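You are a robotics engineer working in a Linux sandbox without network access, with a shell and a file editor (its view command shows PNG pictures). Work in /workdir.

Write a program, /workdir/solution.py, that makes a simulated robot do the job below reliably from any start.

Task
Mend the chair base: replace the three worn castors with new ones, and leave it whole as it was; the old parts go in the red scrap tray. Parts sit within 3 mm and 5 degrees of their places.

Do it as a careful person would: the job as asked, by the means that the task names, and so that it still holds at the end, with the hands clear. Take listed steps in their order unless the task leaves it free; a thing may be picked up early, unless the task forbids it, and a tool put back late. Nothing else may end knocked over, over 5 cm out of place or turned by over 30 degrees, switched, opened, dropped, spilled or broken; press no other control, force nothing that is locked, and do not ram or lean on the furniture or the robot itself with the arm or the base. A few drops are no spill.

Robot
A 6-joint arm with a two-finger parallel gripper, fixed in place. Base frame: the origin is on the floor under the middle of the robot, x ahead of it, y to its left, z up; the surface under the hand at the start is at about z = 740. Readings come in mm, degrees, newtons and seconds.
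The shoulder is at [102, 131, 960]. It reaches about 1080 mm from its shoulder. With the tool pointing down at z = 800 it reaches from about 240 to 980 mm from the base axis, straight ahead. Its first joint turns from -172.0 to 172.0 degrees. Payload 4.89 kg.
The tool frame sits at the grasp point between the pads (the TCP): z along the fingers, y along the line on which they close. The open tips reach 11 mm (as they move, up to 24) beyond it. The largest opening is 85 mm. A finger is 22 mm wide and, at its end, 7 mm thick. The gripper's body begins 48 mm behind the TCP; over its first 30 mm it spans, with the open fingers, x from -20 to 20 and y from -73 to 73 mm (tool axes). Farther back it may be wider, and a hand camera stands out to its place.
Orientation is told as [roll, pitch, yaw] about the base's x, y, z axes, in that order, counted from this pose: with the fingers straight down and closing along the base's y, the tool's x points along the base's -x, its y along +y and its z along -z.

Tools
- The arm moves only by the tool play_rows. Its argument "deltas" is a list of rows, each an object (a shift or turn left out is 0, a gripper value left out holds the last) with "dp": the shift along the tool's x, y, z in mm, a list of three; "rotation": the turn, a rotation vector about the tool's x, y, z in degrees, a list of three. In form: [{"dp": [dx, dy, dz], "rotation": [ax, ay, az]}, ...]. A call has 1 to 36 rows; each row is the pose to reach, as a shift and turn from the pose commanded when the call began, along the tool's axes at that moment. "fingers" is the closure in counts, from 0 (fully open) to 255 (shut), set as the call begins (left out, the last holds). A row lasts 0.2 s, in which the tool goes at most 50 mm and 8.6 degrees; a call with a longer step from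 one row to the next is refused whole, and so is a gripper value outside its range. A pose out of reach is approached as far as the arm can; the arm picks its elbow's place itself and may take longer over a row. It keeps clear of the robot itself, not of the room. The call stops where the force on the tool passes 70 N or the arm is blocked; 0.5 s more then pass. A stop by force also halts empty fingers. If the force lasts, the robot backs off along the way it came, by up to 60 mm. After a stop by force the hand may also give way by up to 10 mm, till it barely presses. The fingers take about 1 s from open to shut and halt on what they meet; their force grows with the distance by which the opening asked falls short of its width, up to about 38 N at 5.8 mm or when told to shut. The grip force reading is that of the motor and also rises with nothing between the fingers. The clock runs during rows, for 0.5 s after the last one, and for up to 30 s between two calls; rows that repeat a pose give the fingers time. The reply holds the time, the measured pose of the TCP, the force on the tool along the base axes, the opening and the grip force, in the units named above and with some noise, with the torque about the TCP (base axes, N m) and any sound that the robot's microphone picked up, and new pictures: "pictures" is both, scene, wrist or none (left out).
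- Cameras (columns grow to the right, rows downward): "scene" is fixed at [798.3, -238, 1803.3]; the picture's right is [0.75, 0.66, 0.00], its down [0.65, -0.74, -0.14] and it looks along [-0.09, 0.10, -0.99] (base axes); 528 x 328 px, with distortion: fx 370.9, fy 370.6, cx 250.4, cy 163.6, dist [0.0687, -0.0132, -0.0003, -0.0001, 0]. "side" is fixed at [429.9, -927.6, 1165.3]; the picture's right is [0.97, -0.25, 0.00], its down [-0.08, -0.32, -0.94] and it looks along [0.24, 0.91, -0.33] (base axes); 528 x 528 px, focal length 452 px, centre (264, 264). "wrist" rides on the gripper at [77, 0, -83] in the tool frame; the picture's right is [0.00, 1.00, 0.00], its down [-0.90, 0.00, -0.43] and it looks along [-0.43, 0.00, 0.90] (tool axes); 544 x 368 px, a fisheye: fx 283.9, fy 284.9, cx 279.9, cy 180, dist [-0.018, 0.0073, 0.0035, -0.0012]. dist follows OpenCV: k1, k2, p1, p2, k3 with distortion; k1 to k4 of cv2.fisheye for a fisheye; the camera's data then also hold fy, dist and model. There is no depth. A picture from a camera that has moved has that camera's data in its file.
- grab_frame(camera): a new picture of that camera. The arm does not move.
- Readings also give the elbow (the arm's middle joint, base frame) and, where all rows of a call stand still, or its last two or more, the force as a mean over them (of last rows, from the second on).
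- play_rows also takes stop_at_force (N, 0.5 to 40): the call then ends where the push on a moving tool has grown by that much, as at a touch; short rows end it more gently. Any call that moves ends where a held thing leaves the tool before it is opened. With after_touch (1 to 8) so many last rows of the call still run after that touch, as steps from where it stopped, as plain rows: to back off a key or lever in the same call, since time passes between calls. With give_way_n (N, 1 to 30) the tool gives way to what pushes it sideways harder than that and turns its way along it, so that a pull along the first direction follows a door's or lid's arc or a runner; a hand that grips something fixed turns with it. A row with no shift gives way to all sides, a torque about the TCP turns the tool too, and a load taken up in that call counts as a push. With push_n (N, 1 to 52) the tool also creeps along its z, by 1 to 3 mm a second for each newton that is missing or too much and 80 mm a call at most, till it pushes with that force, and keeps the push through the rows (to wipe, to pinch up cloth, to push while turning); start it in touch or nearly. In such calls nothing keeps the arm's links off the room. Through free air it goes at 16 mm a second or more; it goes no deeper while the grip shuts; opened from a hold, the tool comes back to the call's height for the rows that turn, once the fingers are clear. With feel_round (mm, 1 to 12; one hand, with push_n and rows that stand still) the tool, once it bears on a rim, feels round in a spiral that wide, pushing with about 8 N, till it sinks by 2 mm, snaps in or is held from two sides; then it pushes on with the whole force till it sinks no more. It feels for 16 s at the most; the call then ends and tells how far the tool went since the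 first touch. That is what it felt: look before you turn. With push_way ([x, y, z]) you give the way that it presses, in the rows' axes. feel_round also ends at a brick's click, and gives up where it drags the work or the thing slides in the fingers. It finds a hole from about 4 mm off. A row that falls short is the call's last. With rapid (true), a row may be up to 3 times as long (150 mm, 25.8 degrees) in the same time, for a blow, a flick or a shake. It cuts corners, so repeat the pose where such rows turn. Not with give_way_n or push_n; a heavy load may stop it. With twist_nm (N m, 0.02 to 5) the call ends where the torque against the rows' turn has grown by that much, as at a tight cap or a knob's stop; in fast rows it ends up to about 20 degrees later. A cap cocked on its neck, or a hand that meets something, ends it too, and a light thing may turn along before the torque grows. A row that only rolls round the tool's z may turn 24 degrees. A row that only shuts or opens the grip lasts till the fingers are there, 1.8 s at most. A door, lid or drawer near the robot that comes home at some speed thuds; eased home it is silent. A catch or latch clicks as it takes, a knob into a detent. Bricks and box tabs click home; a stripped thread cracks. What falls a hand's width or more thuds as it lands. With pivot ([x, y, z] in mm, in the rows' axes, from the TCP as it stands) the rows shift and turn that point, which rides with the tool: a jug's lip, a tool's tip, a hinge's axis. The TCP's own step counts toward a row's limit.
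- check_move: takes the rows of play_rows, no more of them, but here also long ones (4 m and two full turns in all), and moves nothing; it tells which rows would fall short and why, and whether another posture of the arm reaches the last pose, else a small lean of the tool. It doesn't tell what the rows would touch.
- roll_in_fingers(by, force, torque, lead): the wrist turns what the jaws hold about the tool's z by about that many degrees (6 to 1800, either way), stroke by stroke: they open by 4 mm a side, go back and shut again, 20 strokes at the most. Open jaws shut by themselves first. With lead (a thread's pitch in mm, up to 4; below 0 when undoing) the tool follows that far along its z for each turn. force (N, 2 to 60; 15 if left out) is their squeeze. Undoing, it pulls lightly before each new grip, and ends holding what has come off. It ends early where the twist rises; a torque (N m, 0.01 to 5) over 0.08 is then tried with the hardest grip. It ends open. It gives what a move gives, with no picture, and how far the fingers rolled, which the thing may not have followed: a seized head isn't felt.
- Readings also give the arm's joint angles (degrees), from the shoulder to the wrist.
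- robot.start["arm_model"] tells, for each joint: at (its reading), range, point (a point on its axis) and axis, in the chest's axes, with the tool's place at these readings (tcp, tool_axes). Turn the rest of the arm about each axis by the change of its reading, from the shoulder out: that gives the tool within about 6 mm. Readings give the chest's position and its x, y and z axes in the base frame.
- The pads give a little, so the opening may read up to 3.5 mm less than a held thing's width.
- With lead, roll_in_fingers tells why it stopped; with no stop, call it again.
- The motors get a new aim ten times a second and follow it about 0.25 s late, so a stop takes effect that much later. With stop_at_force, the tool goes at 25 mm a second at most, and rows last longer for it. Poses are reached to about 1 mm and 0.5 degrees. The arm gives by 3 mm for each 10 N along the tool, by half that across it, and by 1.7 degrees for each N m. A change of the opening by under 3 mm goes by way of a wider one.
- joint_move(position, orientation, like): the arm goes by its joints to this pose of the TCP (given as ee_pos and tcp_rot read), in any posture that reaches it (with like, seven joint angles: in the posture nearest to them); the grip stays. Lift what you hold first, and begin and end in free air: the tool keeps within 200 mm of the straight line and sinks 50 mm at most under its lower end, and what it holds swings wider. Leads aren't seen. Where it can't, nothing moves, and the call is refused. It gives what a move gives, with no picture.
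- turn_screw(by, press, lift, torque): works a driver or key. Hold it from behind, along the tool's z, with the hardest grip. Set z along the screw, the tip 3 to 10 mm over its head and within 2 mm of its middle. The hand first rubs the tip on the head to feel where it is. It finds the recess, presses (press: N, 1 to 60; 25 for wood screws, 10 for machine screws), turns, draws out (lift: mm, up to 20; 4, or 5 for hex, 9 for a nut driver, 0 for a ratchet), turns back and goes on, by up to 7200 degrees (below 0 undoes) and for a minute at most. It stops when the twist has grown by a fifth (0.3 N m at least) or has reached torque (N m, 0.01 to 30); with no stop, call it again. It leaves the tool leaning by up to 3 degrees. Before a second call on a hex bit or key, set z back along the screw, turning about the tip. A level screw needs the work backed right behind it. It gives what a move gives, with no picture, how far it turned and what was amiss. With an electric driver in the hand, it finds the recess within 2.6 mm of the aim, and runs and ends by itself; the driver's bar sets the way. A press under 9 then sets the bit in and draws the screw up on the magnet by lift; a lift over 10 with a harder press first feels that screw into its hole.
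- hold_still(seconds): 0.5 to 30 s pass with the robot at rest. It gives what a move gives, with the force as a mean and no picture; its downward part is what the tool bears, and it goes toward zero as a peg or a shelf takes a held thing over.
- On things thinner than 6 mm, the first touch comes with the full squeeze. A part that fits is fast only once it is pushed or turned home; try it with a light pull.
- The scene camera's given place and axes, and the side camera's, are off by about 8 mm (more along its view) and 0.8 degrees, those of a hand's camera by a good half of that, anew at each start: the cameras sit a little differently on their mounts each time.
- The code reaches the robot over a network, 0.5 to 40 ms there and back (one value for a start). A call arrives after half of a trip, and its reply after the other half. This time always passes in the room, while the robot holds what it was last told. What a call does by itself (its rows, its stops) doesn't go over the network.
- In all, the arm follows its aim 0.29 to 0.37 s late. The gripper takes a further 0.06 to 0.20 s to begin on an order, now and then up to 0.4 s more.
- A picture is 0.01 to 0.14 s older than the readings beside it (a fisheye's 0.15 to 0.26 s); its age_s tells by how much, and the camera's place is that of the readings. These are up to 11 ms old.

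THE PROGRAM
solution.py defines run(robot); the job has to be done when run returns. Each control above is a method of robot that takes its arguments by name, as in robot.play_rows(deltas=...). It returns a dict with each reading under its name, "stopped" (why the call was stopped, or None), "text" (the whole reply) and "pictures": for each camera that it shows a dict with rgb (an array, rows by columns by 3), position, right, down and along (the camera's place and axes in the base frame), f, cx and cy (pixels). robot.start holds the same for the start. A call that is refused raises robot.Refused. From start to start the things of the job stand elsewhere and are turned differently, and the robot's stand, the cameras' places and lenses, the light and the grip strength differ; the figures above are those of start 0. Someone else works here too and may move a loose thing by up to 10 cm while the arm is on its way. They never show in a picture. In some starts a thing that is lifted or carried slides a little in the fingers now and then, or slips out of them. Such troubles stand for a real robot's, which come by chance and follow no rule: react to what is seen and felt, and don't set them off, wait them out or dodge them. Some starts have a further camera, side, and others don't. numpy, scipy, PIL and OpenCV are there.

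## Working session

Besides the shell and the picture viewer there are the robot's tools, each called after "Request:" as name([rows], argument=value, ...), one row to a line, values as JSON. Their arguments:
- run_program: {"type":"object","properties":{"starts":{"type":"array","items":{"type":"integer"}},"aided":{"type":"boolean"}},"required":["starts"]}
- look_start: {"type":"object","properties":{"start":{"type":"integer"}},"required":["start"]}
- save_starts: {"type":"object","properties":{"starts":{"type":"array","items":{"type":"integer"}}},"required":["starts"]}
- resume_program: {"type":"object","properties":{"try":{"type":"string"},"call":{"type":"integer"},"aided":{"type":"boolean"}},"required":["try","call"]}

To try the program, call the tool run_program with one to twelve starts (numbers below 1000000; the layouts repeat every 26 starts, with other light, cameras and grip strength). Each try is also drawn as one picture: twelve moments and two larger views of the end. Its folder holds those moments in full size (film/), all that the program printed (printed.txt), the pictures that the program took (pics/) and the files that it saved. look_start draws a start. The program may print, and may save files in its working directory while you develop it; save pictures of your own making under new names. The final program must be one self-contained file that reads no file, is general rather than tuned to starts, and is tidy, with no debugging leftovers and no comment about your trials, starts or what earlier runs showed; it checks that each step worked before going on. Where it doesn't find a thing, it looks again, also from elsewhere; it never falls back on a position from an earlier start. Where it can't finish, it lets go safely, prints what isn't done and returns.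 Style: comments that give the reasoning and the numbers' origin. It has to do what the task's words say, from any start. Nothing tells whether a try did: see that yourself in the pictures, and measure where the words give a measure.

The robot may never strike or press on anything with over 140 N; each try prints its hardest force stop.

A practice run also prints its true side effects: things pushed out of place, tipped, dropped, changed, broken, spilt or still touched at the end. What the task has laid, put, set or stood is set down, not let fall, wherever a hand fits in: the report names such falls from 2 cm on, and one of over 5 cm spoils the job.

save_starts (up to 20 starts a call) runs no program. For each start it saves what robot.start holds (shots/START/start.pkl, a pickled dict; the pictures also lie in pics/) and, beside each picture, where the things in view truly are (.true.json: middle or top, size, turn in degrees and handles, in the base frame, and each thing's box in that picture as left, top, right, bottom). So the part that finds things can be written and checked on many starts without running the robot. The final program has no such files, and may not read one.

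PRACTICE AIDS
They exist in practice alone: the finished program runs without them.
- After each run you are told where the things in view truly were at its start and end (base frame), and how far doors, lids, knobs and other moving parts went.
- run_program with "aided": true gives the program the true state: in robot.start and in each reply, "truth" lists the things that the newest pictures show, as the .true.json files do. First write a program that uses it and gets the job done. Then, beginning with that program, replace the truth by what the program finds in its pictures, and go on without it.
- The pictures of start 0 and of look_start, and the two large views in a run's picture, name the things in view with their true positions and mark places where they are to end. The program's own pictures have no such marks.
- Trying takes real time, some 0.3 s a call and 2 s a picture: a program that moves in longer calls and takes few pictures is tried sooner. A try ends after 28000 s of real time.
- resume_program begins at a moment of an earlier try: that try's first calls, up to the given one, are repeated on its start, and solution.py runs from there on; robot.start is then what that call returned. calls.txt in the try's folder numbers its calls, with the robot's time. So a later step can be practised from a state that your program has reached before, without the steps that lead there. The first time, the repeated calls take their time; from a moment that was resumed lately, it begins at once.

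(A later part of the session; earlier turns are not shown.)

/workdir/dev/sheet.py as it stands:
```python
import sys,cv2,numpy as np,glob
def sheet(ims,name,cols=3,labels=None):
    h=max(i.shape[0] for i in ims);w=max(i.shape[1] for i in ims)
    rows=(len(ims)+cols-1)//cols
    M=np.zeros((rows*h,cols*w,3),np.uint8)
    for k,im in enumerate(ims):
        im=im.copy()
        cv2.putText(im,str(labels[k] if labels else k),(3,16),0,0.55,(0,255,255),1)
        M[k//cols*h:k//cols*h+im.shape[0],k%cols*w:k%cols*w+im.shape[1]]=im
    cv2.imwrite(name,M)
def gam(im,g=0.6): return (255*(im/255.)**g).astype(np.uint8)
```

```bash
cd /workdir; cat src/s7_job*; cat dev/wrap.py dev/drop_tray.py dev/tr.sh dev/ed.py dev/lib.py
```

```text
# ---------------------------------------------------------------- the job

class Job:
    """Takes one castor after the other to where it belongs, and looks again after anything unexpected."""

    def __init__(self, robot):
        self.arm = Arm(robot)
        self.scene = Scene(self.arm)
        self.grip = None        # the grip last taken, as it was planned
        self.refits = 0
        self.dead_ends = []     # places from which no way was found to move a castor
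        self.laid = []          # which way up castors were laid on the table since the last one was fitted
        self.stale = True       # whether things may lie otherwise than they were last seen

    @property
    def holding(self):
        """The grip on the castor in the hand, as last measured; None for an empty hand."""
        return None if self.arm.held is None else self.grip._replace(tool=inverse(self.arm.held))

    def tool_for(self, T):
        return T @ inverse(self.arm.held)

    # ------------------------------------------------------------ moves

    def grasp(self, castor, tool, opening, views, width, within):
        """Closes the hand on a castor, and makes sure that the fingers stop at about the width."""
        arm, scene = self.arm, self.scene
        spot = apply(inverse(castor.pose), tool[:3, 3])
        arm.fingers(opening)
        scene.travel(tool @ pose(-STAND_OFF * Z))
        if views:
            scene.confirm(castor, views)
        # The hand keeps its planned axes, for which its room was checked.
        tool = pose(apply(castor.pose, spot), tool[:3, :3])
        outside = tool @ pose(-STAND_OFF * Z)
        try:
            arm.go([outside, tool], speed=25, guard=5)
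            arm.settle(tool)
            arm.fingers(0)
            if abs(arm.width - width) > within:
                raise Trouble(f'the fingers closed to {arm.width:.0f} mm, not to {width:.0f} mm')
        except Trouble:
            scene.mishaps.append(tool)
            arm.fingers(opening)
            arm.follow([outside], speed=25, guard=10)
            raise
        return tool

    def take(self, castor, plan, views):
        """Grasps a castor and brings it clear of its socket or of whatever lies round it."""
        arm, scene, grip = self.arm, self.scene, plan.grip
        planned = castor.pose @ grip.tool
        # The faces are flat; round the treads, the width changes with the hood's ends.
        tool = self.grasp(castor, planned, plan.opening, views, grip.width, 4 if grip.cost < SURE else 6)
        seated = scene.seat_of(castor) is not None
        scene.castors.remove(castor)
        scene.taken, self.grip = castor, grip
        # The pads have centred it and turned it square to themselves.
        arm.held, arm.held_width = inverse(grip.tool), arm.width
        # A stem leaves its socket at about 10 N, and the fingers hold 35 N.
        if not arm.follow([T @ inverse(planned) @ arm.aim for T in plan.way_out], speed=25, guard=28 if seated else 10):
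            scene.mishaps.append(tool)
            arm.follow([tool], speed=25, guard=10)
            self.let_go()
            raise Trouble('a castor did not come free')

    def drag(self, castor, drag, views):
        """Nips a castor that no good grip gets at, and pulls it along the table into the open."""
        arm = self.arm
        # Any width from the stem's up will do.
        self.grasp(castor, drag.tool, drag.opening, views, 46, 39)
        start = arm.pose[:3, 3]
        # A castor slides at under 1 N, and 1 mm of lift takes off what the closing fingers pressed on it.
        if not arm.follow([shifted(arm.aim, Z), shifted(arm.aim, Z + drag.pull)], speed=20, guard=8):
            self.scene.mishaps.append(drag.tool)
        castor.pose = shifted(castor.pose, (arm.pose[:3, 3] - start) * (1, 1, 0))
        arm.fingers(drag.opening)
        arm.follow([arm.aim @ pose(-STAND_OFF * Z)], speed=25, guard=8)

    def let_go(self, lies_at=None):
        """Opens a little and backs away along the hand's axis."""
        arm, castor = self.arm, self.scene.taken
        castor.pose = arm.pose @ arm.held if lies_at is None else lies_at
        self.scene.castors.append(castor)
        arm.held = None
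        arm.fingers(self.grip.width + LET_GO)
        arm.follow([arm.aim @ pose(-STAND_OFF * Z)], speed=25, guard=8)

    def deliver(self, target, way_in):
        """Brings the held castor to its target. One that has slid too far for that stays in the hand."""
        arm, scene = self.arm, self.scene
        hover, to_tray = shifted(target, HOVER * way_in), scene.in_tray(target[:3, 3])
        if to_tray:
            scene.travel(*(self.tool_for(shifted(hover, far * way_in)) for far in (50, 25, 0)))
            scene.confirm_tray()
        scene.travel(self.tool_for(hover))
        scene.measure_held()
        gaps, ways = Planner(scene, scene.taken).setting_down(target[None], self.holding)
        if gaps[0] < 1 or np.isinf(scene.strain(self.tool_for(target)[None])[0]):
            return
        hover = shifted(target, HOVER * ways[0])
        scene.travel(self.tool_for(hover))
        if scene.seat_of(Body(target, NEW_SHAPE)) is not None:
            self.insert(target)
        else:
            self.set_down(target, ways[0])
            if to_tray:
                scene.measure(scene.taken)
            else:
                self.laid.append(target[2, :3])

    def set_down(self, target, way_in):
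        """Lowers the castor until it touches, and leaves it there."""
        arm, scene = self.arm, self.scene
        hover = arm.aim
        touched = not (arm.follow([self.tool_for(shifted(target, 6 * way_in / way_in[2]))], speed=25, guard=4)
                       and arm.follow([self.tool_for(shifted(target, way_in)), self.tool_for(shifted(target, -10 * Z))],
                                      speed=8, guard=2.5))
        if (arm.pose @ arm.held)[2, 3] > target[2, 3] + 12:
            # It may have slid down between the fingers.
            scene.measure_held()
        raised = apply(target, CASTOR_SKIN)[:, 2].min() > scene.table + TRAY_FLOOR + 5
        if (arm.pose @ arm.held)[2, 3] > target[2, 3] + 12 or not (touched or raised):
            scene.mishaps.append(self.tool_for(target))
            arm.follow([hover], speed=25, guard=10)
            raise Trouble('a castor did not meet the ground where it should')
        self.let_go()

    def insert(self, seat):
        """Pushes the stem home. A castor that does not take is lifted out again and stays in the hand."""
        arm = self.arm
        hover, above = arm.aim, self.tool_for(shifted(seat, (STEM_DEPTH + 6) * Z))
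        arm.sounds.clear()
        if arm.follow([above], speed=25, guard=6):
            arm.settle(above)
            # The aim lies 5 mm beyond the seat, for the arm's give under the 14 N.
            arm.follow([shifted(arm.aim, -(STEM_DEPTH + 11) * Z)], speed=8, guard=14)
            if 'snap' not in arm.sounds:
                arm.feel_in(16)
            if 'snap' in arm.sounds and self.stays():
                self.laid.clear()
                return self.let_go(seat)
        self.scene.mishaps.append(self.tool_for(seat))
        # Each failure makes this grip less trusted, until the castor is laid down and taken anew.
        self.grip = self.grip._replace(cost=self.grip.cost + 0.45)
        arm.go([shifted(arm.aim, (hover[2, 3] - arm.aim[2, 3]) * Z)], speed=25, guard=38)

    def stays(self):
        """A light pull of 3 N, a third of what draws a stem out, in steps that add 3 N at most."""
        arm = self.arm
        height = arm.pose[2, 3]
        while arm.force[2] > -3 and arm.pose[2, 3] < height + 4:
            arm.play([shifted(arm.aim, max(0.5, 0.15 * arm.force[2]) * Z)] * 2)
        return arm.force[2] <= -3

    # ------------------------------------------------------------ choices

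    def plan_worn(self, castor, to_come):
        """Onto the tray's floor if there is room, else as low over it as can be, else aside to be taken anew."""
        planner = Planner(self.scene, castor, self.holding)
        # A grip that may swivel is only for a castor which lies so that no other gets at it.
        unsure = np.inf if self.scene.seat_of(castor) is not None else 0 if self.holding else 3
        for targets in [lambda: planner.packed(to_come), lambda: planner.tray_places(LYING),
                        *(functools.partial(planner.tray_places, LYING[:2], raised) for raised in (14, 28, 42)),
                        planner.table_places]:
            plan = planner.plan(targets(), lambda grip: (
                0.6 * hides_stem(grip, self.arm.camera) if grip.cost < SURE else unsure))
            if plan:
                return plan
        return None

    def plan_new(self, castor):
        """Straight into a socket if that goes well, else by way of an open place on the table."""
        planner = Planner(self.scene, castor, self.holding)
        plans = [planner.plan(planner.free_seats(), lambda grip: (
            hides_stem(grip, self.arm.camera) if grip.cost < SURE else np.inf))]
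        if plans[0] is None or plans[0].cost > 1.8:
            poses, costs = planner.stopovers()
            # Each time that a castor has been laid down one way up, that way is trusted less.
            costs += 0.5 * sum(poses[:, 2, :3] @ up > 0.98 for up in self.laid)
            plans.append(planner.plan((poses, costs), lambda grip: 0.6))
        return min(filter(None, plans), key=lambda plan: plan.cost, default=None)

    def most_urgent(self, loose):
        """The new castor to take next: one that is stuck, that filled sockets would fence in, or that is easy."""
        def cost(castor):
            plan = self.plan_new(castor)
            if plan is None:
                return -np.inf
            now, later = Planner(self.scene, castor), Planner(self.scene, castor)
            later.obstacles += [s for seat in later.free_seats()[0] for s in placed(CASTOR_BULK, seat)]
            now, later = (min([cost for cost, *_ in planner.free_grasps()], default=5) for planner in (now, later))
            return plan.cost - 5 * (later - now)

        return min(loose, key=cost) if len(loose) > 1 else loose[0]

    def choose(self, castors):
        """The one to move next: the worn first, then the loose new ones, then any that sits askew."""
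        scene = self.scene
        worn = [c for c in castors if c.worn and not scene.in_tray(c.place)]
        loose = [c for c in castors if not c.worn and scene.seat_of(c) is None]
        askew = [c for c in castors if not c.worn and c not in loose and not scene.sits_well(c)]
        if worn:
            return min(worn, key=lambda c: np.linalg.norm(c.place - scene.tray.place))
        if loose and sum(scene.seat_of(c) is not None for c in scene.castors) < len(scene.seats):
            return self.most_urgent(loose)
        if askew and self.refits < 2:
            self.refits += 1
            return askew[0]
        return None

    def untried(self, most):
        """The castors for which no way was found on at most so many occasions."""
        return [c for c in self.scene.castors if sum(np.linalg.norm(c.place - p) < 15 for p in self.dead_ends) <= most]

    def step(self):
        """Moves one castor; False if there is none left to move."""
        scene = self.scene
        if self.holding:
            castor = scene.taken
            castor.pose = self.arm.pose @ self.arm.held
        else:
            # One that is stuck waits until the others are out of its way, and then gets three more tries.
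            castor = self.choose(self.untried(0)) or self.choose(self.untried(3))
            if castor is None:
                return False
        views = [] if self.holding or scene.seat_of(castor) is not None else scene.measure(castor)
        to_come = sum(c.worn and c is not castor and not scene.in_tray(c.place) for c in scene.castors)
        plan = self.plan_worn(castor, to_come) if castor.worn else self.plan_new(castor)
        if views and (plan is None or plan.risk > AWKWARD) and (drag := Planner(scene, castor).drag(plan is None)):
            self.drag(castor, drag, views)
        elif plan:
            if not self.holding:
                self.take(castor, plan, views)
            self.deliver(plan.target, plan.way_in)
        else:
            self.dead_ends.append(castor.place)
            raise Trouble('no way was found to move a castor')
        return True

    def work(self):
        """Goes on until a fresh look finds nothing left to do, or too much has gone wrong."""
        fresh, troubles = False, 0
        for _ in range(60):
            try:
                if self.stale:
                    self.scene.take_stock()
                    fresh, self.stale = True, False
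                if self.step():
                    fresh = False
                elif fresh:
                    return
                else:
                    self.stale = True
            except Trouble as trouble:
                print(f'Looking again: {trouble}.')
                self.stale, troubles = True, troubles + 1
                if troubles > 14:
                    return

    def put_aside(self):
        """Empties the hand over an open place on the table, or failing that just where it is."""
        arm, scene = self.arm, self.scene
        scene.taken.pose = arm.pose @ arm.held
        planner = Planner(scene, scene.taken, self.holding)
        plan = planner.plan(planner.table_places())
        with contextlib.suppress(Trouble):
            if plan:
                scene.travel(self.tool_for(shifted(plan.target, HOVER * Z)))
        with contextlib.suppress(Trouble):
            arm.follow([shifted(arm.aim, (scene.table - arm.aim[2, 3]) * Z)], speed=20, guard=3)
        if self.holding:
            self.let_go()

    def finish(self):
        """Leaves the hand empty and clear, and tells what is not done."""
        arm, scene = self.arm, self.scene
        try:
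            if self.holding:
                self.put_aside()
            if arm.aim[2, 3] < scene.table + 200:
                scene.travel(*(shifted(arm.aim, rise * Z) for rise in (200, 120, 60)))
        except Trouble as trouble:
            print(f'The hand may not be clear: {trouble}.')
        fitted_count = sum(not c.worn and scene.sits_well(c) for c in scene.castors)
        scrapped = sum(c.worn and scene.in_tray(c.place) for c in scene.castors) if scene.tray else 0
        if fitted_count < 5:
            print(f'Not done: {5 - fitted_count} of the five sockets lack a sound castor that sits well.')
        if scrapped < 3:
            print(f'Not done: {3 - scrapped} of the three worn castors are not in the scrap tray.')
        if fitted_count == 5 and scrapped == 3:
            print('Done: the base has five sound castors, and the three worn ones lie in the scrap tray.')


def run(robot):
    job = Job(robot)
    try:
        job.work()
    finally:
        job.finish()


import pickle, time, traceback
np.set_printoptions(precision=1, suppress=True, linewidth=160)
_LOG, _NOTES, _T0, _OUT = [], [], time.time(), open('trace.txt', 'w')
def say(*a): print('[%d %.0fs]' % (len(_LOG) - 1, time.time() - _T0), *a, file=_OUT, flush=True)
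def tell(T):
    R = T[:3, :3]; return '%s yaw %.1f tilt %.1f lean %.1f' % ((T[:3, 3] - 17 * R[:, 2]).round(1), bearing(R[:, 0]), np.degrees(np.arccos(np.clip(R[2, 2], -1, 1))), np.degrees(np.arcsin(np.clip(R[2, 1], -1, 1))))
def near(T):
    c = T[:3, 3] - 17 * T[:3, 2]
    ts = [t for t in (_LOG[-1].get('truth') or []) if 'castor' in t['name'] and 'rack' not in t['name'] and 'centre' in t]
    if not ts: return ''
    t = min(ts, key=lambda t: np.linalg.norm(t['centre'] - c)); return '| true d=%s yaw %s tilt %s' % (c - t['centre'], t.get('yaw'), t.get('tilt'))
class Recorder:
    def __init__(s, robot):
        s.r = robot; s.start = robot.start; s.Refused = robot.Refused; _LOG.append(robot.start)
    def __getattr__(s, name):
        def call(**kw):
            d = getattr(s.r, name)(**kw); d = dict(d); d['asked'] = (name, kw); _LOG.append(d)
            if 'feel_round' in kw: say('   FEEL', [l for l in d['text'].splitlines() if not l.startswith(('t:','ee_','tcp','joint','elbow','chest','grip','grasp','wrist','ft_'))])
            if d.get('stopped') or d.get('heard'): say('   stop:', 'guard' if 'as much as was asked' in str(d.get('stopped')) else d.get('stopped'), '| heard', d.get('heard'), 'at', d.get('ee_pos'), 'F', d.get('ft_force'), 'w', d.get('grip_width'))
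            return d
        return call
def state(sc):
    b = lambda x: None if x is None else x.pose.copy()
    return dict(call=len(_LOG) - 1, base=b(sc.base), tray=b(sc.tray), rack=b(sc.rack), castors=[(c.pose.copy(), c.worn) for c in sc.castors], seats=list(sc.seats), bare=sc.bare,
                top=None if sc.top is None else sc.top.corners, mishaps=list(sc.mishaps), taken=sc.taken and sc.taken.worn, mount=sc.arm.mount[0].copy(), held=sc.arm.held, tool=sc.arm.pose, aim=sc.arm.aim, width=sc.arm.width)
def hook(cls, name, after=None):
    f = getattr(cls, name)
    def g(self, *a, **k):
        sc = getattr(self, 'scene', self); st = state(sc); st['name'] = name; st['args'] = [x.pose.copy() if isinstance(x, Body) else x if isinstance(x, np.ndarray) else None for x in a]; _NOTES.append(st)
        try: r = f(self, *a, **k)
        except Trouble as t:
            say(name, 'TROUBLE', t); raise
        st['after'] = state(sc)
        if after: after(self, st, r, *a, **k)
        return r
    setattr(cls, name, g)
def _loose(sc, st, r, *a):
    say('stock: base', sc.base.place, 'mount', sc.arm.mount[0][:3, 3], 'tray', sc.tray.place, 'top', sc.top.low[:2], sc.top.high[:2], 'rack', sc.rack and sc.rack.place, 'bare', len(sc.bare))
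    for c in sc.castors:
        if sc.seat_of(c) is None: say('   ', 'worn' if c.worn else 'new', tell(c.pose))
    say('    seated', [('W' if c.worn else 'N') + '%.1f/%.1f' % apart(c.pose, sc.seat_of(c)) for c in sc.castors if sc.seat_of(c) is not None])
def _lean(T): return np.degrees(np.arccos(-T[2, 2]))
def _plan(j, st, p, c, *a):
    say('plan', c.place, 'none' if p is None else 'c%.1f r%.1f g%.1f w%d/%s lean %.0f>%.0f out%d tilt>%.0f' % (p.cost, p.risk, p.grip.cost, p.grip.width, p.opening, _lean(c.pose @ p.grip.tool), _lean(p.target @ p.grip.tool), len(p.way_out), np.degrees(np.arccos(min(p.target[2, 2], 1)))))
def _held(sc, st, r):
    c = sc.taken
    D = sc.arm.held @ inverse(st['held']); say('in hand: shift', sc.arm.held[:3, 3] - st['held'][:3, 3], 'turn', turn_of(D[:3, :3]), 'tip', apply(sc.arm.held, STEM_TIP) - apply(st['held'], STEM_TIP), tell(c.pose), near(c.pose))
hook(Scene, 'take_stock', _loose); hook(Scene, 'find_loose'); hook(Job, 'plan_new', _plan); hook(Job, 'plan_worn', _plan); hook(Job, 'deliver'); hook(Job, 'stays', lambda j, st, r: say('stays', r, j.arm.force)); hook(Scene, 'measure_held', _held); hook(Scene, 'confirm_tray')
hook(Scene, 'measure', lambda sc, st, r, c: say('measured', len(r), tell(c.pose), near(c.pose)))
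hook(Scene, 'confirm', lambda sc, st, r, c, v: say('confirmed', tell(c.pose), near(c.pose)))
hook(Job, 'take', lambda j, st, r, c, p, v: say('taken', 'worn' if c.worn else 'new', 'c%.1f g%.1f' % (p.cost, p.grip.cost), 'w', j.arm.width, 'lean %.0f' % _lean(j.arm.pose)))
hook(Job, 'let_go', lambda j, st, r, *a: say('let go', tell(st['tool'] @ st['held'])))
hook(Job, 'drag', lambda j, st, r, c, d, v: say('dragged', d.pull, 'open', d.opening, 'lean %.0f' % _lean(d.tool), 'expect', tell(c.pose))); hook(Job, 'insert'); hook(Job, 'set_down')
for _n in ('check_seats',):
    if hasattr(Scene, _n): hook(Scene, _n)
_run = run
def run(robot):
    try: _run(Recorder(robot))
    except Exception: say(traceback.format_exc()); print(traceback.format_exc()[-600:])
    finally:
        say('end, robot time', [d['t'] for d in _LOG if 't' in d][-1], 'pictures', sum(bool(d.get('pictures')) for d in _LOG))
        pickle.dump(_LOG, open('log.pkl', 'wb')); pickle.dump(_NOTES, open('notes.pkl', 'wb'))

_deliver = Job.deliver
def _dev_deliver(self, target, way_in):
    sc = self.scene
    if not sc.taken.worn and not getattr(self, 'dropped', 0):
        self.dropped = 1
        rng = np.random.default_rng(int(abs(sc.tray.place[0] * 1000)))
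        for _ in range(50):
            p = apply(sc.tray.pose, (rng.uniform(-110, 110), rng.uniform(-35, 35), rng.uniform(125, 160)))
            try: sc.travel(self.tool_for(pose(p, target[:3, :3]))); break
            except Trouble: continue
        self.arm.held = None; self.arm.fingers(min(self.grip.width + 20, 85)); say('DEV DROP at', p); raise Trouble('dev drop')
    return _deliver(self, target, way_in)
Job.deliver = _dev_deliver
#!/bin/bash
for r in "$@"; do echo "== $r"; grep -v "stop: guard | heard None" /workdir/runs/$r/trace.txt | grep -v "heard pop" | cut -c1-230; done
import sys
class F:
    def __init__(s,name):
        import glob
        s.p=(glob.glob(f'/workdir/src/{name}*.py') or [f'/workdir/dev/{name}.py'])[0]; s.s=open(s.p).read()
    def sub(s,a,b):
        assert s.s.count(a)==1,(s.s.count(a),a); s.s=s.s.replace(a,b); s.save(); return s
    def cut(s,a,b,new):
        i=s.s.index(a); j=s.s.index(b,i) if b else len(s.s); s.s=s.s[:i]+new+s.s[j:]; s.save(); return s
    def save(s): open(s.p,'w').write(s.s)
import glob as _g, sys, pickle, time, json
sys.path.insert(0,'/workdir/dev')
for _f in sorted(_g.glob('/workdir/src/s[0-9]*.py')): exec(compile(open(_f).read(),_f,'exec'))
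from sheet import sheet,gam
np.set_printoptions(precision=2,suppress=True,linewidth=160)
def tcp(d): return pose(d['ee_pos'],Rotation.from_euler('xyz',d['tcp_rot'],degrees=True).as_matrix()@Arm.DOWN)
def draw(v,solids,others=(),s=2,im=None,reach=2):
    if im is None: im=cv2.resize(gam(np.asarray(v.lens['rgb'])[:,:,::-1]),None,fx=s,fy=s,interpolation=cv2.INTER_CUBIC)
    p,n,t=outline(v,solids,others)
    if len(p):
        off,cl=edges(v,p,n,t,reach)
        for q,o,c in zip(v.pixels(p),off,cl): cv2.circle(im,(int((q[0]+.5)*s),int((q[1]+.5)*s)),1 if s>1.5 else 0,(0,255,0) if abs(o)<1 and c>.15 else (0,0,255),-1)
    return im
class Fake:
    class Refused(Exception): pass
    def __init__(s,start): s.start=start
def shot(i): return pickle.load(open(f'/workdir/shots/{i}/start.pkl','rb'))
def load(run):
    L=pickle.load(open(f'/workdir/runs/{run}/log.pkl','rb')); arm=Arm(Fake(L[0])); V=[]
    for n,d in enumerate(L[1:],1):
        if 'ee_pos' in d: arm.read(d)
        elif 'wrist' in d.get('pictures',{}):
            v=View(d['pictures']['wrist'],arm.mount,placed(finger_shapes(round(arm.width))+PALM,arm.pose)); v.tool=arm.pose; v.width=arm.width; v.truth=d.get('truth'); v.call=n; V.append(v)
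    return L,arm,V
def tell(T):
    R=T[:3,:3]; return '%s yaw %.0f tilt %.1f lean %.0f'%((T[:3,3]-16.5*R[:,2]).round(1),bearing(R[:,0]),np.degrees(np.arccos(R[2,2])),np.degrees(np.arcsin(R[2,1])))
def latest(start): return sorted(_g.glob(f'/workdir/runs/*_start{start}'))[-1].split('/')[-1]
def notes(run): return pickle.load(open(f'/workdir/runs/{run}/log.pkl','rb')),pickle.load(open(f'/workdir/runs/{run}/notes.pkl','rb'))
def restore(L,st):
    arm=Arm(Fake(L[0])); sc=Scene(arm); arm.mount[0]=st['mount']; arm.held=st['held']; arm.pose=st['tool']; arm.aim=st['aim']; arm.width=st['width']
    sc.base=Body(st['base'],BASE_SHAPE); sc.tray=None if st['tray'] is None else Body(st['tray'],TRAY_SHAPE,TRAY_BULK); sc.rack=None if st['rack'] is None else Body(st['rack'],RACK_SHAPE)
    sc.castors=[Body(T,WORN_SHAPE if w else NEW_SHAPE,CASTOR_BULK) for T,w in st['castors']]; sc.seats=st['seats']; sc.bare=st['bare']; sc.worn_count=3; sc.mishaps=st.get('mishaps',[])
    if st.get('top') is not None: sc.top=Solid(st['top'])
    if st.get('held') is not None: sc.taken=Body(st['tool']@st['held'],WORN_SHAPE if st.get('taken') else NEW_SHAPE,CASTOR_BULK)
    return sc
def view_at(L,n,sc,held=None):
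    d=next(d for d in L[n::-1] if 'ee_pos' in d); T=tcp(d)
    v=View(L[n]['pictures']['wrist'],sc.arm.mount,placed(finger_shapes(round(d['grip_width']))+PALM+([] if held is None else placed(CASTOR_BULK,held)),T)); v.tool=T; v.width=d['grip_width']; v.truth=L[n].get('truth'); v.call=n
    v.white=table_colour(v,sc.base); return v
def views_between(L,a,b,sc,held=None): return [view_at(L,n,sc,held) for n in range(a+1,b+1) if 'wrist' in (L[n].get('pictures') or {})]
```

```bash
cd /workdir; cat src/s2_view* src/s4_find*
```

```text
# ---------------------------------------------------------------- pictures

class View:
    """A picture with its camera. mount is the hand camera's correction, shared by all its views."""

    def __init__(self, picture, mount=None, hand=()):
        self.rgb = cv2.GaussianBlur(np.asarray(picture['rgb'], np.float32), (0, 0), 0.7)
        self.lens = picture
        u, _, v = np.linalg.svd(np.column_stack([picture[k] for k in ('right', 'down', 'along')]))
        self.told = pose(picture['position'], u @ v)
        self.mount = [np.eye(4)] if mount is None else mount
        self.hand = list(hand)
        # The brightest channel keeps the wood apart from black, the blue one keeps wood and tray from grey.
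        # The tray's shaded floor is as dim as lit black plastic, so strong red counts as brightness too.
        self.bright = self.rgb.max(2) + 2 * np.maximum(self.rgb[..., 0] - 1.6 * self.rgb[..., 1], 0)
        self.channels = np.dstack([self.bright, self.rgb[..., 2]])
        self.level = float(np.percentile(self.rgb.max(2), 75))
        self.white = self.level * np.array([1, 0.95, 0.84])     # the table's colour, until it is measured

    def roughness(self):
        """From 0 on the smooth table, grain and soft shadows included, to 1 among sharp edges."""
        soft = cv2.GaussianBlur(self.rgb[..., 2], (0, 0), 0.7)
        bend = abs(soft - cv2.GaussianBlur(soft, (0, 0), 1.6)) / self.level
        return cv2.GaussianBlur(np.clip(bend / 0.012 - 0.3, 0, 1), (0, 0), 1.5)

    @property
    def pose(self):
        return self.told @ self.mount[0]

    @property
    def eye(self):
        return self.pose[:3, 3]

    def pixels(self, points, camera=None):
        T = self.pose if camera is None else camera
        q = (np.asarray(points, float) - T[:3, 3]) @ T[:3, :3]
        k = self.lens.get('dist', np.zeros(5))
        if self.lens.get('model') == 'fisheye':
            r = np.hypot(q[..., 0], q[..., 1]) + 1e-9
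            t = np.minimum(np.arctan2(r, q[..., 2]), 1.4)
            t = t * (1 + t ** 2 * (k[0] + t ** 2 * (k[1] + t ** 2 * (k[2] + t ** 2 * k[3]))))
            x, y = t * q[..., 0] / r, t * q[..., 1] / r
        else:
            depth = np.maximum(q[..., 2], 1.0)
            x, y = np.clip(q[..., 0] / depth, -1.5, 1.5), np.clip(q[..., 1] / depth, -1.5, 1.5)
            r2 = x * x + y * y
            s = 1 + r2 * (k[0] + r2 * (k[1] + r2 * k[4]))
            x, y = (x * s + 2 * k[2] * x * y + k[3] * (r2 + 2 * x * x),
                    y * s + 2 * k[3] * x * y + k[2] * (r2 + 2 * y * y))
        return np.stack([self.lens['f'] * x + self.lens['cx'],
                         self.lens.get('fy', self.lens['f']) * y + self.lens['cy']], -1)

    def inside(self, uv, border=3):
        h, w = self.bright.shape
        ok = (uv[..., 0] > border) & (uv[..., 0] < w - 1 - border)
        ok &= (uv[..., 1] > border) & (uv[..., 1] < h - 1 - border)
        if self.lens.get('model') == 'fisheye':
            # The corners lie outside the lens's image circle, and the palm fills the lowest rows.
            ok &= uv[..., 1] < h - 12
            ok &= np.hypot(uv[..., 0] - self.lens['cx'], uv[..., 1] - self.lens['cy']) < self.lens['f']
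        return ok

    def sample(self, image, uv):
        shape = uv.shape[:-1]
        flat = uv.reshape(-1, 2).astype(np.float32)
        n = len(flat)
        flat = np.concatenate([flat, np.zeros((512 - n % 512, 2), np.float32)]).reshape(-1, 512, 2)
        out = cv2.remap(image, flat, None, cv2.INTER_LINEAR, borderMode=cv2.BORDER_REPLICATE)
        return out.reshape((-1,) + image.shape[2:])[:n].reshape(shape + image.shape[2:])

    def sees(self, points, solids=()):
        """Which points lie in the picture with neither the hand nor one of the solids before them."""
        flat = points.reshape(-1, 3)
        ok = self.inside(self.pixels(flat))
        to = flat[ok] - self.eye
        ok[ok] = first_hit(self.hand + list(solids), self.eye, unit(to)) > np.linalg.norm(to, axis=1)
        return ok.reshape(points.shape[:-1])


def outline(view, solids, others, spacing=3.0):
    """Points on the solids' outlines that ought to show as edges, with outward normals and tones.

    A point is left out where something hides it, or where black lies before black.
    """
    eye = view.eye
    points, outwards, owners = [], [], []
    for n, solid in enumerate(solids):
        ahead = unit(solid.middle - eye)
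        to = solid.corners - eye
        depth = to @ ahead
        if solid.tone is None or depth.min() < 10:
            continue
        first = unit(np.cross(ahead, X if abs(ahead[0]) < 0.8 else Y))
        flat = to @ np.column_stack([first, np.cross(ahead, first)]) / depth[:, None] * view.lens['f']
        ring = cv2.convexHull(flat.astype(np.float32), returnPoints=False).ravel()
        after = np.roll(ring, -1)
        length = np.linalg.norm(flat[after] - flat[ring], axis=1)
        ends = np.cumsum(length)
        marks = np.arange(spacing / 2, ends[-1], spacing)
        side = np.searchsorted(ends, marks)
        share = 1 - (ends[side] - marks) / length[side]
        a, b = solid.corners[ring[side]], solid.corners[after[side]]
        p = a + (b - a) * share[:, None]
        out = unit(np.cross(b - a, p - eye))
        points.append(p)
        outwards.append(out * np.sign(out @ (eye - solid.corners.mean(0)))[:, None])
        owners.append(np.full(len(p), n))
    if not points:
        return np.zeros((0, 3)), np.zeros((0, 2)), np.zeros(0, int)
    p, out, owner = np.concatenate(points), np.concatenate(outwards), np.concatenate(owners)
    keep = view.inside(view.pixels(p))
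    p, out, owner = p[keep], out[keep], owner[keep]
    far = np.linalg.norm(p - eye, axis=1)
    tone = np.array([s.tone or 0 for s in solids])[owner]
    # The sight line is tested 1.5 pixels outside the outline, where the edge's bright side is read.
    rays = unit(p + out * (1.5 * far / view.lens['f'])[:, None] - eye)
    keep = np.ones(len(p), bool)
    for solid in list(solids) + list(others) + view.hand:
        hit = solid.entry(eye, rays)
        keep &= hit > far + 2
        if solid.tone != Solid.PALE:
            keep &= ~(np.isfinite(hit) & (tone != Solid.PALE) & ((tone == Solid.WARM) | (solid.tone != Solid.WARM)))
    p, out, tone, far = p[keep], out[keep], tone[keep], far[keep]
    along = view.pixels(p + np.cross(out, unit(p - eye))) - view.pixels(p)
    normal = unit(along[:, ::-1] * (1, -1))
    normal *= np.sign(((view.pixels(p + out) - view.pixels(p)) * normal).sum(1))[:, None]
    return p, normal, tone


def edges(view, points, normals, tones, reach):
    """For each outline point: how many pixels outwards the picture's edge lies, and how clear it is."""
    steps = np.arange(-reach - 1, reach + 1.01, 0.5)
    uv = view.pixels(points)[:, None] + steps[:, None] * normals[:, None]
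    line = view.sample(view.channels, uv)
    line = np.where((tones == Solid.DARK)[:, None], line[..., 0], line[..., 1])
    slope = (line[:, 2:] - line[:, :-2]) / view.level
    slope = np.where((tones == Solid.PALE)[:, None], abs(slope), slope)
    steps = steps[1:-1]
    peak = (slope[:, 1:-1] >= slope[:, :-2]) & (slope[:, 1:-1] > slope[:, 2:]) & (slope[:, 1:-1] > 0.012)
    merit = np.where(peak, np.sqrt(abs(slope[:, 1:-1])) * np.exp(-0.7 * (steps[1:-1] / reach) ** 2), 0)
    best, rows = merit.argmax(1) + 1, np.arange(len(points))
    a, b, c = slope[rows, best - 1], slope[rows, best], slope[rows, best + 1]
    offset = steps[best] + 0.25 * np.clip((a - c) / np.minimum(a - 2 * b + c, -1e-6), -1, 1)
    # A rise of a tenth of the table's brightness within a pixel is a fully clear edge.
    return offset, np.where(merit.max(1) > 0, np.clip(b / 0.1, 0, 1), 0.0)


class Body:
    """A thing with a pose, a shape to look for and a bulk to keep clear of."""

    def __init__(self, T, shape, bulk=None):
        self.pose, self.shape, self.bulk = T, shape, shape if bulk is None else bulk

    @property
    def place(self):
        return self.pose[:3, 3]

    @property
    def worn(self):
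        return self.shape is WORN_SHAPE

    def solids(self):
        return placed(self.shape, self.pose)

    def obstacles(self):
        return placed(self.bulk, self.pose)


# How far a fit may move a body, as standard deviations of shift (x, y, z) and turn (x, y, z).
FREE = np.array([20, 20, 20, 30, 30, 30.0])
UPRIGHT = np.array([20, 20, 20, 0.01, 0.01, 30])
ON_TABLE = np.array([20, 20, 0.01, 0.01, 0.01, 30])
IN_HAND = np.array([5, 1, 5, 0.3, 8, 0.3])         # tool axes: it can only slide along the pads
MOUNT_PLAY = np.array([5, 5, 5, 0.5, 0.5, 0.5])      # the task's figure for the hand camera


def fit(bodies, views, others, reaches, play=FREE, calibrate=False, axes=np.eye(3)):
    """Moves the bodies until their outlines lie on the pictures' edges, searching ever closer by.

    play counts along the given axes. With calibrate, the hand camera's mount is fitted as well.
    """
    count = 6 * (len(bodies) + 1)
    prior = 1 / np.concatenate([np.tile(play, len(bodies)), MOUNT_PLAY * (1 if calibrate else 1e-4)]) ** 2
    moved = np.zeros(count)
    for reach in reaches:
        solids = [b.solids() for b in bodies]
        rows, offsets, weights = [], [], []
        for n, body in enumerate(bodies):
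            around = list(others) + [s for m, group in enumerate(solids) if m != n for s in group]
            for view in views:
                p, normal, tone = outline(view, solids[n], around)
                if len(p) == 0:
                    continue
                offset, clear = edges(view, p, normal, tone, reach)
                uv, camera = view.pixels(p), view.pose
                gain = np.column_stack([((view.pixels(p + 0.1 * e) - uv) * normal).sum(1) * 10 for e in (X, Y, Z)])
                row = np.zeros((len(p), count))
                row[:, 6 * n:6 * n + 3] = gain @ axes
                row[:, 6 * n + 3:6 * n + 6] = np.radians(np.cross(p - body.place, gain)) @ axes
                row[:, -6:-3] = -gain @ camera[:3, :3]
                row[:, -3:] = -np.radians(np.cross(p - camera[:3, 3], gain)) @ camera[:3, :3]
                rows.append(row)
                offsets.append(offset)
                weights.append(clear)
        if not rows:
            return
        J, offset, clear = np.concatenate(rows), np.concatenate(offsets), np.concatenate(weights)
        step = np.zeros(count)
        for scale in (1.0, 0.5, 0.3, 0.25, 0.25):
            # Cauchy weights shed the edges of other things; a wide search counts as a rough one.
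            w = clear / (1 + ((offset - J @ step) / (scale * reach)) ** 2) * (2 / reach) ** 2
            step = np.linalg.solve(J.T @ (J * w[:, None]) + np.diag(prior), J.T @ (w * offset) - prior * moved)
        moved += step
        for n, body in enumerate(bodies):
            body.pose = nudged(body.pose, (step[6 * n:6 * n + 6].reshape(2, 3) @ axes.T).ravel())
        if calibrate:
            views[0].mount[0] = views[0].mount[0] @ pose(step[-6:-3], turn(step[-3:]))


def support(body, views, others, within=1.2):
    """The share of a body's visible outline that the pictures bear out, and the points counted."""
    good = total = 0
    solids = body.solids()
    for view in views:
        p, normal, tone = outline(view, solids, others)
        if len(p):
            offset, clear = edges(view, p, normal, tone, within + 1)
            # Grey on a grey table never makes a strong edge, so less is asked of it.
            clear = np.minimum(clear * np.where(tone == Solid.PALE, 3, 1.5), 1)
            good += (clear * np.exp(-0.5 * (offset / within) ** 2)).sum()
            total += len(p)
    return good / max(total, 1), total


# ---------------------------------------------------------------- finding things

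def plane(middle, half, step, height):
    """A square grid of points at a height; rows run along y."""
    offsets = np.arange(-half, half + 0.1, step)
    x, y = np.meshgrid(middle[0] + offsets, middle[1] + offsets)
    return np.stack([x, y, np.full_like(x, height)], -1)


def best_matches(evidence, grid, step, size, stencil, angles, count=1):
    """The poses at which stencil(x, y), turned by one of the angles, best matches a map of evidence."""
    local = plane((0, 0), step * np.ceil(size / step), step, 0)
    scores = []
    for angle in angles:
        q = local @ turn(angle * Z)
        kernel = stencil(q[..., 0], q[..., 1]).astype(np.float32)
        kernel = np.maximum(kernel, 0) / kernel[kernel > 0].sum() - np.minimum(kernel, 0) / kernel[kernel < 0].sum()
        scores.append(cv2.filter2D(evidence.astype(np.float32), -1, kernel, borderType=cv2.BORDER_REPLICATE))
    scores = np.array(scores)
    found = []
    for _ in range(count):
        k, row, column = np.unravel_index(scores.argmax(), scores.shape)
        found.append((scores[k, row, column], pose(grid[row, column], turn(angles[k] * Z))))
        scores[:, np.linalg.norm(grid - grid[row, column], axis=-1) < 100] = -1
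    return found


def find_star(view, middle, half, table, count=1):
    """Likely poses of the chair base: five dark legs with brighter ground beside them."""
    def legs(x, y):
        radius = np.hypot(x, y)
        aside = abs(radius * np.sin(np.radians((np.degrees(np.arctan2(y, x)) + 36) % 72 - 36)))
        return ((aside < 12) * 1.0 - ((aside > 30) & (aside < 50))) * ((radius > 70) & (radius < 215))

    grid = plane(middle, half, 6, table + 80)
    dark = 1 - np.clip(view.sample(view.bright, view.pixels(grid)) / view.level, 0.3, 0.9)
    dark[~view.sees(grid)] = 0.3
    return [(score, shifted(T, -80 * Z)) for score, T in
            best_matches(dark, grid, 6, 215, legs, np.arange(0, 72, 3), count)]


def is_red(rgb):
    return (rgb[..., 1] < 0.5 * rgb[..., 0]) & (rgb[..., 0] > 0.2)


def is_wood(rgb):
    red, green, blue = np.moveaxis(rgb, -1, 0)
    return (red > 0.6) & (green > 0.58 * red) & (green < 0.87 * red) & (blue < 0.68 * red)


def is_bare(rgb):
    """Table, in the light or in a soft shadow."""
    return (rgb.min(-1) > 0.82 * rgb.max(-1)) & (rgb.max(-1) > 0.5)


def table_colour(view, base):
    """The table's colour in this picture, read between the legs; it takes out the colour cast."""
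    ring = apply(base.pose, [r * heading(a) for r in range(110, 330, 20) for a in range(0, 360, 8)])
    rgb = view.sample(view.rgb, view.pixels(ring[view.sees(ring, base.solids())]))
    rgb = rgb[(rgb.min(1) > 0.62 * rgb.max(1)) & (rgb.max(1) > 0.6 * view.level)]
    return np.median(rgb, 0) if len(rgb) > 20 else view.white


def colour_map(views, grid, test, hiding):
    """For each grid point: the share of the views in which it passes the test, and how many saw it."""
    passed, seen = np.zeros(grid.shape[:-1]), np.zeros(grid.shape[:-1])
    for view in views:
        ok = view.sees(grid, hiding)
        passed += ok & test(view.sample(view.rgb, view.pixels(grid)) / view.white)
        seen += ok
    return passed / np.maximum(seen, 1), seen
< truncated lines 309-329 >
...(angle * Z)))


def find_block(views, grid, top, hiding, test, size, shape, bulk):
    """The tray or the rack, by its colour and size; None if nothing fits. The grid lies on the table."""
    def slab(x, y):
        beyond = np.maximum(abs(x) - size[0], abs(y) - size[1])
        return (beyond < 0) * 1.0 - ((beyond > 8) & (beyond < 30))

    share = colour_map(views, grid + size[2] * Z, test, hiding)[0] * (top.distance(grid) < 40)
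    tries = [(0, None)]
    for score, T in best_matches(share ** 2, grid, 6, size[0] + 45, slab, np.arange(0, 180, 4), 2):
        # The match may be a centimetre off, and a fit may then catch on the rim's inner edge.
        for start in (0 * X, 9 * Y, -9 * Y, 9 * X, -9 * X):
            if score > 0.25 and best_of(tries)[0] < 0.7:
                body = Body(T @ pose(start), shape, bulk)
                fit([body], views, hiding, (8, 6, 4, 3, 2), ON_TABLE)
                tries.append((support(body, views, hiding, 2)[0], body))
    share, body = best_of(tries)
    return body if share > 0.4 else None


def darkness(view, points, solids):
    """1 where the picture is black as a new castor, -1 where clearly not, 0 where it cannot tell.

    Lit black plastic has up to 60 % of the table's brightness, as a shadow has, but it is bluer.
    """
    flat = points.reshape(-1, 3)
    rgb = view.sample(view.rgb, view.pixels(flat)) / view.white
    dark = np.clip((0.55 - rgb.max(1) - 6 * np.clip(rgb[:, 0] - rgb[:, 2], -0.02, 0.1)) / 0.15, -1, 1)
    ok = view.sees(flat, [s for s in solids if s.tone in (Solid.PALE, Solid.WARM)])
    ok[ok] = np.isinf(first_hit([s for s in solids if s.tone in (Solid.DARK, None)], view.eye,
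                                unit(flat[ok] - view.eye)))
    return (dark * ok).reshape(points.shape[:-1]), ok.reshape(points.shape[:-1])


def greyness(view, points, solids):
    """As darkness, for a worn castor: it is all that is neither smooth like the table, nor red, nor wood."""
    flat = points.reshape(-1, 3)
    uv = view.pixels(flat)
    rgb = view.sample(view.rgb, uv) / view.white
    grey = np.where(is_red(rgb) | is_wood(rgb), -1, 2 * view.sample(view.roughness, uv) - 0.5)
    ok = view.sees(flat, solids)
    # The outlines of other things behind it are rough too, but red does not count anyway.
    ok[ok] = np.isinf(first_hit([s for s in solids if s.tone != Solid.WARM], view.eye, unit(flat[ok] - view.eye)))
    return (grey * ok).reshape(points.shape[:-1]), ok.reshape(points.shape[:-1])


def spots(shape, views, grid, top, solids):
    """Places, likeliest first, that look like such a castor from all sides without a known reason."""
    grids = np.array([grid + height * Z for height in (28, 56)])     # a castor's middle on table and rack
    disc = cv2.getStructuringElement(cv2.MORPH_ELLIPSE, (9, 9)).astype(np.float32)
    votes = np.zeros(grids.shape[:-1])
    over = top.distance(grid) < 40
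    for view in views:
        for k, level in enumerate(grids):
            value, known = np.zeros((2,) + over.shape)
            value[over], known[over] = (darkness if shape is NEW_SHAPE else greyness)(view, level[over], solids)
            if shape is WORN_SHAPE:
                # The floor is rough as well, so only what is seen against the table counts.
                behind = view.eye + (level - view.eye) * (view.eye[2] - grid[0, 0, 2]) / (view.eye[2] - level[0, 0, 2])
                value *= cv2.erode(known * (top.distance(behind) < -5), np.ones((3, 3)))
            share = cv2.filter2D(value, -1, disc / disc.sum())
            votes[k] += np.minimum(share, 2 * share)
    votes *= top.distance(grid) < 10
    while votes.max() > 0.45:
        spot = grids[np.unravel_index(votes.argmax(), votes.shape)]
        votes[np.linalg.norm((grids - spot)[..., :2], axis=-1) < 42] = 0
        yield spot


def lying(tilt, yaw, lean=0.0):
    """The axes of a castor rolled by tilt from stem-down; with no lean its axle is level."""
    return turn(yaw * Z) @ turn(lean * X) @ turn(-tilt * Y)


@functools.lru_cache(maxsize=None)
def attitudes():
    """Attitudes to try, finely those in which a castor rests, and its origin's height in each."""
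    rests = [(tilt, 0) for tilt in (12, *RESTS, 95, 175)] + [(40, 16), (40, -16), (0, 90), (0, -90)]
    turns = [lying(tilt, yaw, lean) for tilt, lean in rests for yaw in range(0, 360, 10)]
    turns += [lying(tilt, yaw, lean) for lean in (-60, -30, 0, 30, 60)
              for yaw in range(0, 360, 30) for tilt in range(0, 360, 30)]
    turns = np.array(turns)
    return turns, 1 - (CASTOR_SKIN @ turns[:, 2].T).min(0)


CELL, SHADOW, SLIDE = 2.0, 48, 18   # mm a cell; cells across a castor's shadow; cells it is slid each way


def patch(view, middle, size):
    """The points of a square of cells through middle that faces the camera, and its axes."""
    ahead = unit(middle - view.eye)
    first = unit(np.cross(ahead, X if abs(ahead[0]) < 0.8 else Y))
    axes = np.column_stack([first, np.cross(ahead, first), ahead])
    offsets = (np.arange(size) - size // 2) * CELL
    return middle + offsets[None, :, None] * axes[:, 0] + offsets[:, None, None] * axes[:, 1], axes


def shadows(view, middle, axes, turns, parts=BLACK_PARTS):
    """Parts of a castor (its black ones if left out), at middle in each attitude, drawn on such a square."""
    masks = np.zeros((len(turns), SHADOW, SHADOW), np.uint8)
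    far = np.linalg.norm(middle - view.eye)
    for solid in parts:
        q = solid.corners @ (axes.T @ turns).transpose(0, 2, 1)
        # OpenCV fills half a cell beyond the corners that it is given.
        flat = q[..., :2] * far / (far + q[..., 2:]) / CELL
        flat -= 0.5 * unit(flat - flat.mean(1, keepdims=True))
        for mask, corners in zip(masks, (16 * (flat + SHADOW // 2)).astype(np.int32)):
            cv2.fillConvexPoly(mask, cv2.convexHull(corners), 255, cv2.LINE_AA, 4)
    return masks.astype(np.float32) / 255


def blackness(T, views, solids):
    """How black the pictures are where a castor at T would be, from -1 (not at all) to 1."""
    gained = possible = 0
    for view in views:
        points, axes = patch(view, T[:3, 3], SHADOW)
        (dark, known), mask = darkness(view, points, solids), shadows(view, T[:3, 3], axes, T[None, :3, :3])[0]
        gained += (dark * mask).sum()
        possible += (known * mask).sum()
    return gained / max(possible, 150)


def grain(image, full):
    """Which way edges run, whichever side is brighter: the doubled angle's cosine and sine, faded below full."""
    down, across = np.gradient(image, axis=(-2, -1))
    return np.array([across ** 2 - down ** 2, 2 * across * down]) / (across ** 2 + down ** 2 + full ** 2)


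def clues(shape, view, spot, turns, solids):
    """Pairs of a map round the spot and a stencil for each attitude, whose product is high at the true pose."""
    points, axes = patch(view, spot, SHADOW + 2 * SLIDE)
    value, known = (darkness if shape is NEW_SHAPE else greyness)(view, points, solids)
    known = cv2.erode(known.astype(np.uint8), np.ones((3, 3)))
    bright, blue = np.moveaxis(view.sample(view.channels, view.pixels(points)) / view.level, -1, 0)
    if shape is WORN_SHAPE:
        masks = shadows(view, spot, axes, turns, shape)
        return axes, [(0.1 * value, masks), *zip(known * grain(blue, 0.02), grain(masks, 0.3))]
    # Black gets brighter outwards, and the flow across an outline is the sum of the divergence within.
    slope = np.array(np.gradient(bright))
    slope *= known / np.hypot(np.hypot(*slope), 0.08)
    flow = np.gradient(slope[0], axis=0) + np.gradient(slope[1], axis=1)
    return axes, [(value + 15 * flow, shadows(view, spot, axes, turns))]


def guesses(shape, spot, views, solids, table, count):
    """Castor poses near a spot that fit the pictures best; no two of them alike."""
    turns, heights = attitudes()
    steps = np.arange(-22, 23, 2.0)
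    # It lies on the table, or higher up where the rack or the tray bears it.
    moves = box(steps, steps, (0, 5, 11, 19, 28))
    rise = table + heights - spot[2]
    total = np.zeros((len(turns), len(moves)), np.float32)
    for view in views:
        axes, pairs = clues(shape, view, spot, turns, solids)
        scores = sum(stencils.reshape(len(turns), -1) @ np.lib.stride_tricks.sliding_window_view(
            clue.astype(np.float32), (SHADOW, SHADOW)).reshape(-1, SHADOW ** 2).T for clue, stencils in pairs)
        column, row = (np.clip(np.round((moves @ axes[:, k] + rise[:, None] * axes[2, k]) / CELL).astype(np.int32),
                               -SLIDE, SLIDE) + SLIDE for k in (0, 1))
        total += np.take_along_axis(scores, row * (2 * SLIDE + 1) + column, 1)
    found = []
    for k in np.argsort(-total.max(1)):
        T = pose(spot + moves[total[k].argmax()] + rise[k] * Z, turns[k])
        if all(apart(T, other)[1] > 30 for other in found):
            found.append(T)
            if len(found) == count:
                break
    return found


def yellowness(castor, views, solids):
    """How yellow the pictures are on a worn castor's thread and stem, which tell its ends apart; 0 to 1."""
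    marks = apply(castor.pose, np.concatenate([lathe([(25, -3.5), (25, 3.5)], axis=1, sides=12, arc=(25, 170)),
                                               lathe([(5.6, -40), (5.6, -47), (5.6, -54)], about=(STEM_X, 0, 0), sides=6)]))
    rgb = np.concatenate([v.sample(v.rgb, v.pixels(marks[v.sees(marks, solids + castor.solids())])) / v.white
                          for v in views])
    return ((rgb[:, 2] < 0.85 * rgb[:, 1]) & ~is_red(rgb)).sum() / max(len(rgb), 8)


def merit(castor, views, solids, table):
    """How well the pictures bear a castor out, from 0 to 1; a right pose gets 0.7 or more."""
    black = blackness(castor.pose, views, solids)
    colour = np.clip(0.7 + 1.5 * (-black if castor.worn else black), 0, 1)
    if castor.worn:
        colour *= 0.8 + 0.3 * yellowness(castor, views, solids)
    else:
        # In the tray about half of the ground round it is red, and shade takes a fifth off a black outline.
        ring = castor.place + lathe([(45, 0)], sides=12)
        colour *= 1 + 0.5 * np.mean([is_red(v.sample(v.rgb, v.pixels(ring)) / v.white) for v in views])
    sunk = max(table - 3 - apply(castor.pose, CASTOR_SKIN)[:, 2].min(), 0)
    return support(castor, views, solids)[0] * colour * np.exp(-sunk / 5)


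def in_line(solids, views, spot):
    """The solids that lie near a sight line to the spot."""
    return [s for s in solids if any(
        np.linalg.norm(np.cross(s.middle - v.eye, unit(spot - v.eye))) < s.radius + 120 for v in views)]


def fitted(shape, T, views, solids, table):
    """The merit of a castor fitted from T on, and that castor."""
    castor = Body(T, shape, CASTOR_BULK)
    fit([castor], views, solids, (5, 4, 3, 2, 2))
    return merit(castor, views, solids, table), castor


def find_castor(shape, spot, views, solids, table, known=None):
    """The castor that best explains the pictures near a spot, with its merit. A known pose has a head start."""
    solids = in_line(solids, views, spot)
    found = []
    if known is not None:
        worth, castor = fitted(shape, known, views, solids, table)
        found.append((worth + 0.05 * (worth > 0.55), castor))
    if not found or found[0][0] < 0.8:
        found += [fitted(shape, T, views, solids, table) for T in guesses(shape, spot, views, solids, table, 8)]
        # A fit may have stuck halfway or have the stem on the wrong side, so the best one is begun once more.
        T = best_of(found)[1].pose
        found += [fitted(shape, start, views, solids, table) for start in (T, twin(T))]
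    return best_of(found)


def twin(T):
    """Wheels and hood look the same after this half turn; only web, neck and stem change sides."""
    return T @ pose(axes=turn(180 * Z))


def stem_merit(castor, views, solids):
    """What speaks for the side that these are on. Stray edges bear out up to 45 % of any outline."""
    share, count = support(Body(castor.pose, castor.shape[:3]), views, solids + castor.solids()[3:], 1.5)
    return 0.006 * (share - 0.45) * count


def either_way(castor, views, solids, table):
    """The likelier of a castor and its twin, and its lead in merit."""
    solids = in_line(solids, views, castor.place)
    both = [fitted(castor.shape, T, views, solids, table) for T in (castor.pose, twin(castor.pose))]
    both = [(worth + stem_merit(seen, views, solids), seen) for worth, seen in both]
    return abs(both[0][0] - both[1][0]), best_of(both)[1]


def find_seated(place, views, others, rises=(0,)):
    """The castor, black or grey, whose stem stands at place (at its axle's height); None if there is none."""
    # Whichever way it faces, it covers the stem's axis. Black has under 0.45 of the table's brightness, grey over 0.7.
    points = place + box(*[(-7, 0, 7)] * 3)
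    shades = np.concatenate([(v.sample(v.rgb, v.pixels(points[v.sees(points, others)])) / v.white).max(1) for v in views])
    shape = NEW_SHAPE if np.mean(shades < 0.56) > 0.5 else WORN_SHAPE
    tries = [Body(pose(place + rise * Z, turn(yaw * Z)) @ pose(-STEM_X * X), shape, CASTOR_BULK)
             for rise in rises for yaw in range(0, 360, 15)]
    near = [s for s in others if np.linalg.norm(s.middle - place) < s.radius + 120]
    castor = max(tries, key=lambda c: support(c, views, near, 2.5)[0])
    fit([castor], views, others, (4, 3, 2), UPRIGHT)
    return castor if support(castor, views, others)[0] > 0.45 else None


def find_held(shape, was, view, tool, others):
    """How well the picture shows a held castor that was taken to be at a pose, and where it is.

    Between the pads it can only slide and swivel. All such moves are scored by how steeply the
    picture changes across the outline, and the best few are fitted; small moves are preferred.
    """
    axes = tool[:3, :3]
    slides = box(np.arange(-16, 16.1, 1), (-0.8, 0, 0.8), np.arange(-16, 16.1, 1.6)) @ axes.T
    soft = cv2.GaussianBlur(view.channels, (0, 0), 1.0) / view.level
    slopes = np.dstack(np.gradient(soft, axis=(1, 0)))
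    tries = []
    for swivel in range(-28, 29, 4):
        T = nudged(was, np.r_[0, 0, 0, swivel * axes[:, 1]])
        p, normal, tone = outline(view, placed(shape, T), others, 5.0)
        if len(p) > 20:
            slope = view.sample(slopes, view.pixels(p + slides[:, None]))
            across = slope[..., :2] * normal[:, :1] + slope[..., 2:] * normal[:, 1:]
            across = np.where(tone == Solid.DARK, across[..., 0], abs(across[..., 1]))
            score = (np.tanh(across / 0.04) - 0.15).sum(1)
            tries.append((score.max(), shifted(T, slides[score.argmax()])))
    found = []
    for T in [was] + [T for _, T in sorted(tries, key=lambda pair: -pair[0])[:6]]:
        castor = Body(T, shape)
        fit([castor], [view], others, (3, 2, 2), IN_HAND, axes=axes)
        found.append((support(castor, [view], others)[0] - np.dot(apart(castor.pose, was), (0.004, 0.007)), castor))
    return best_of(found)
```

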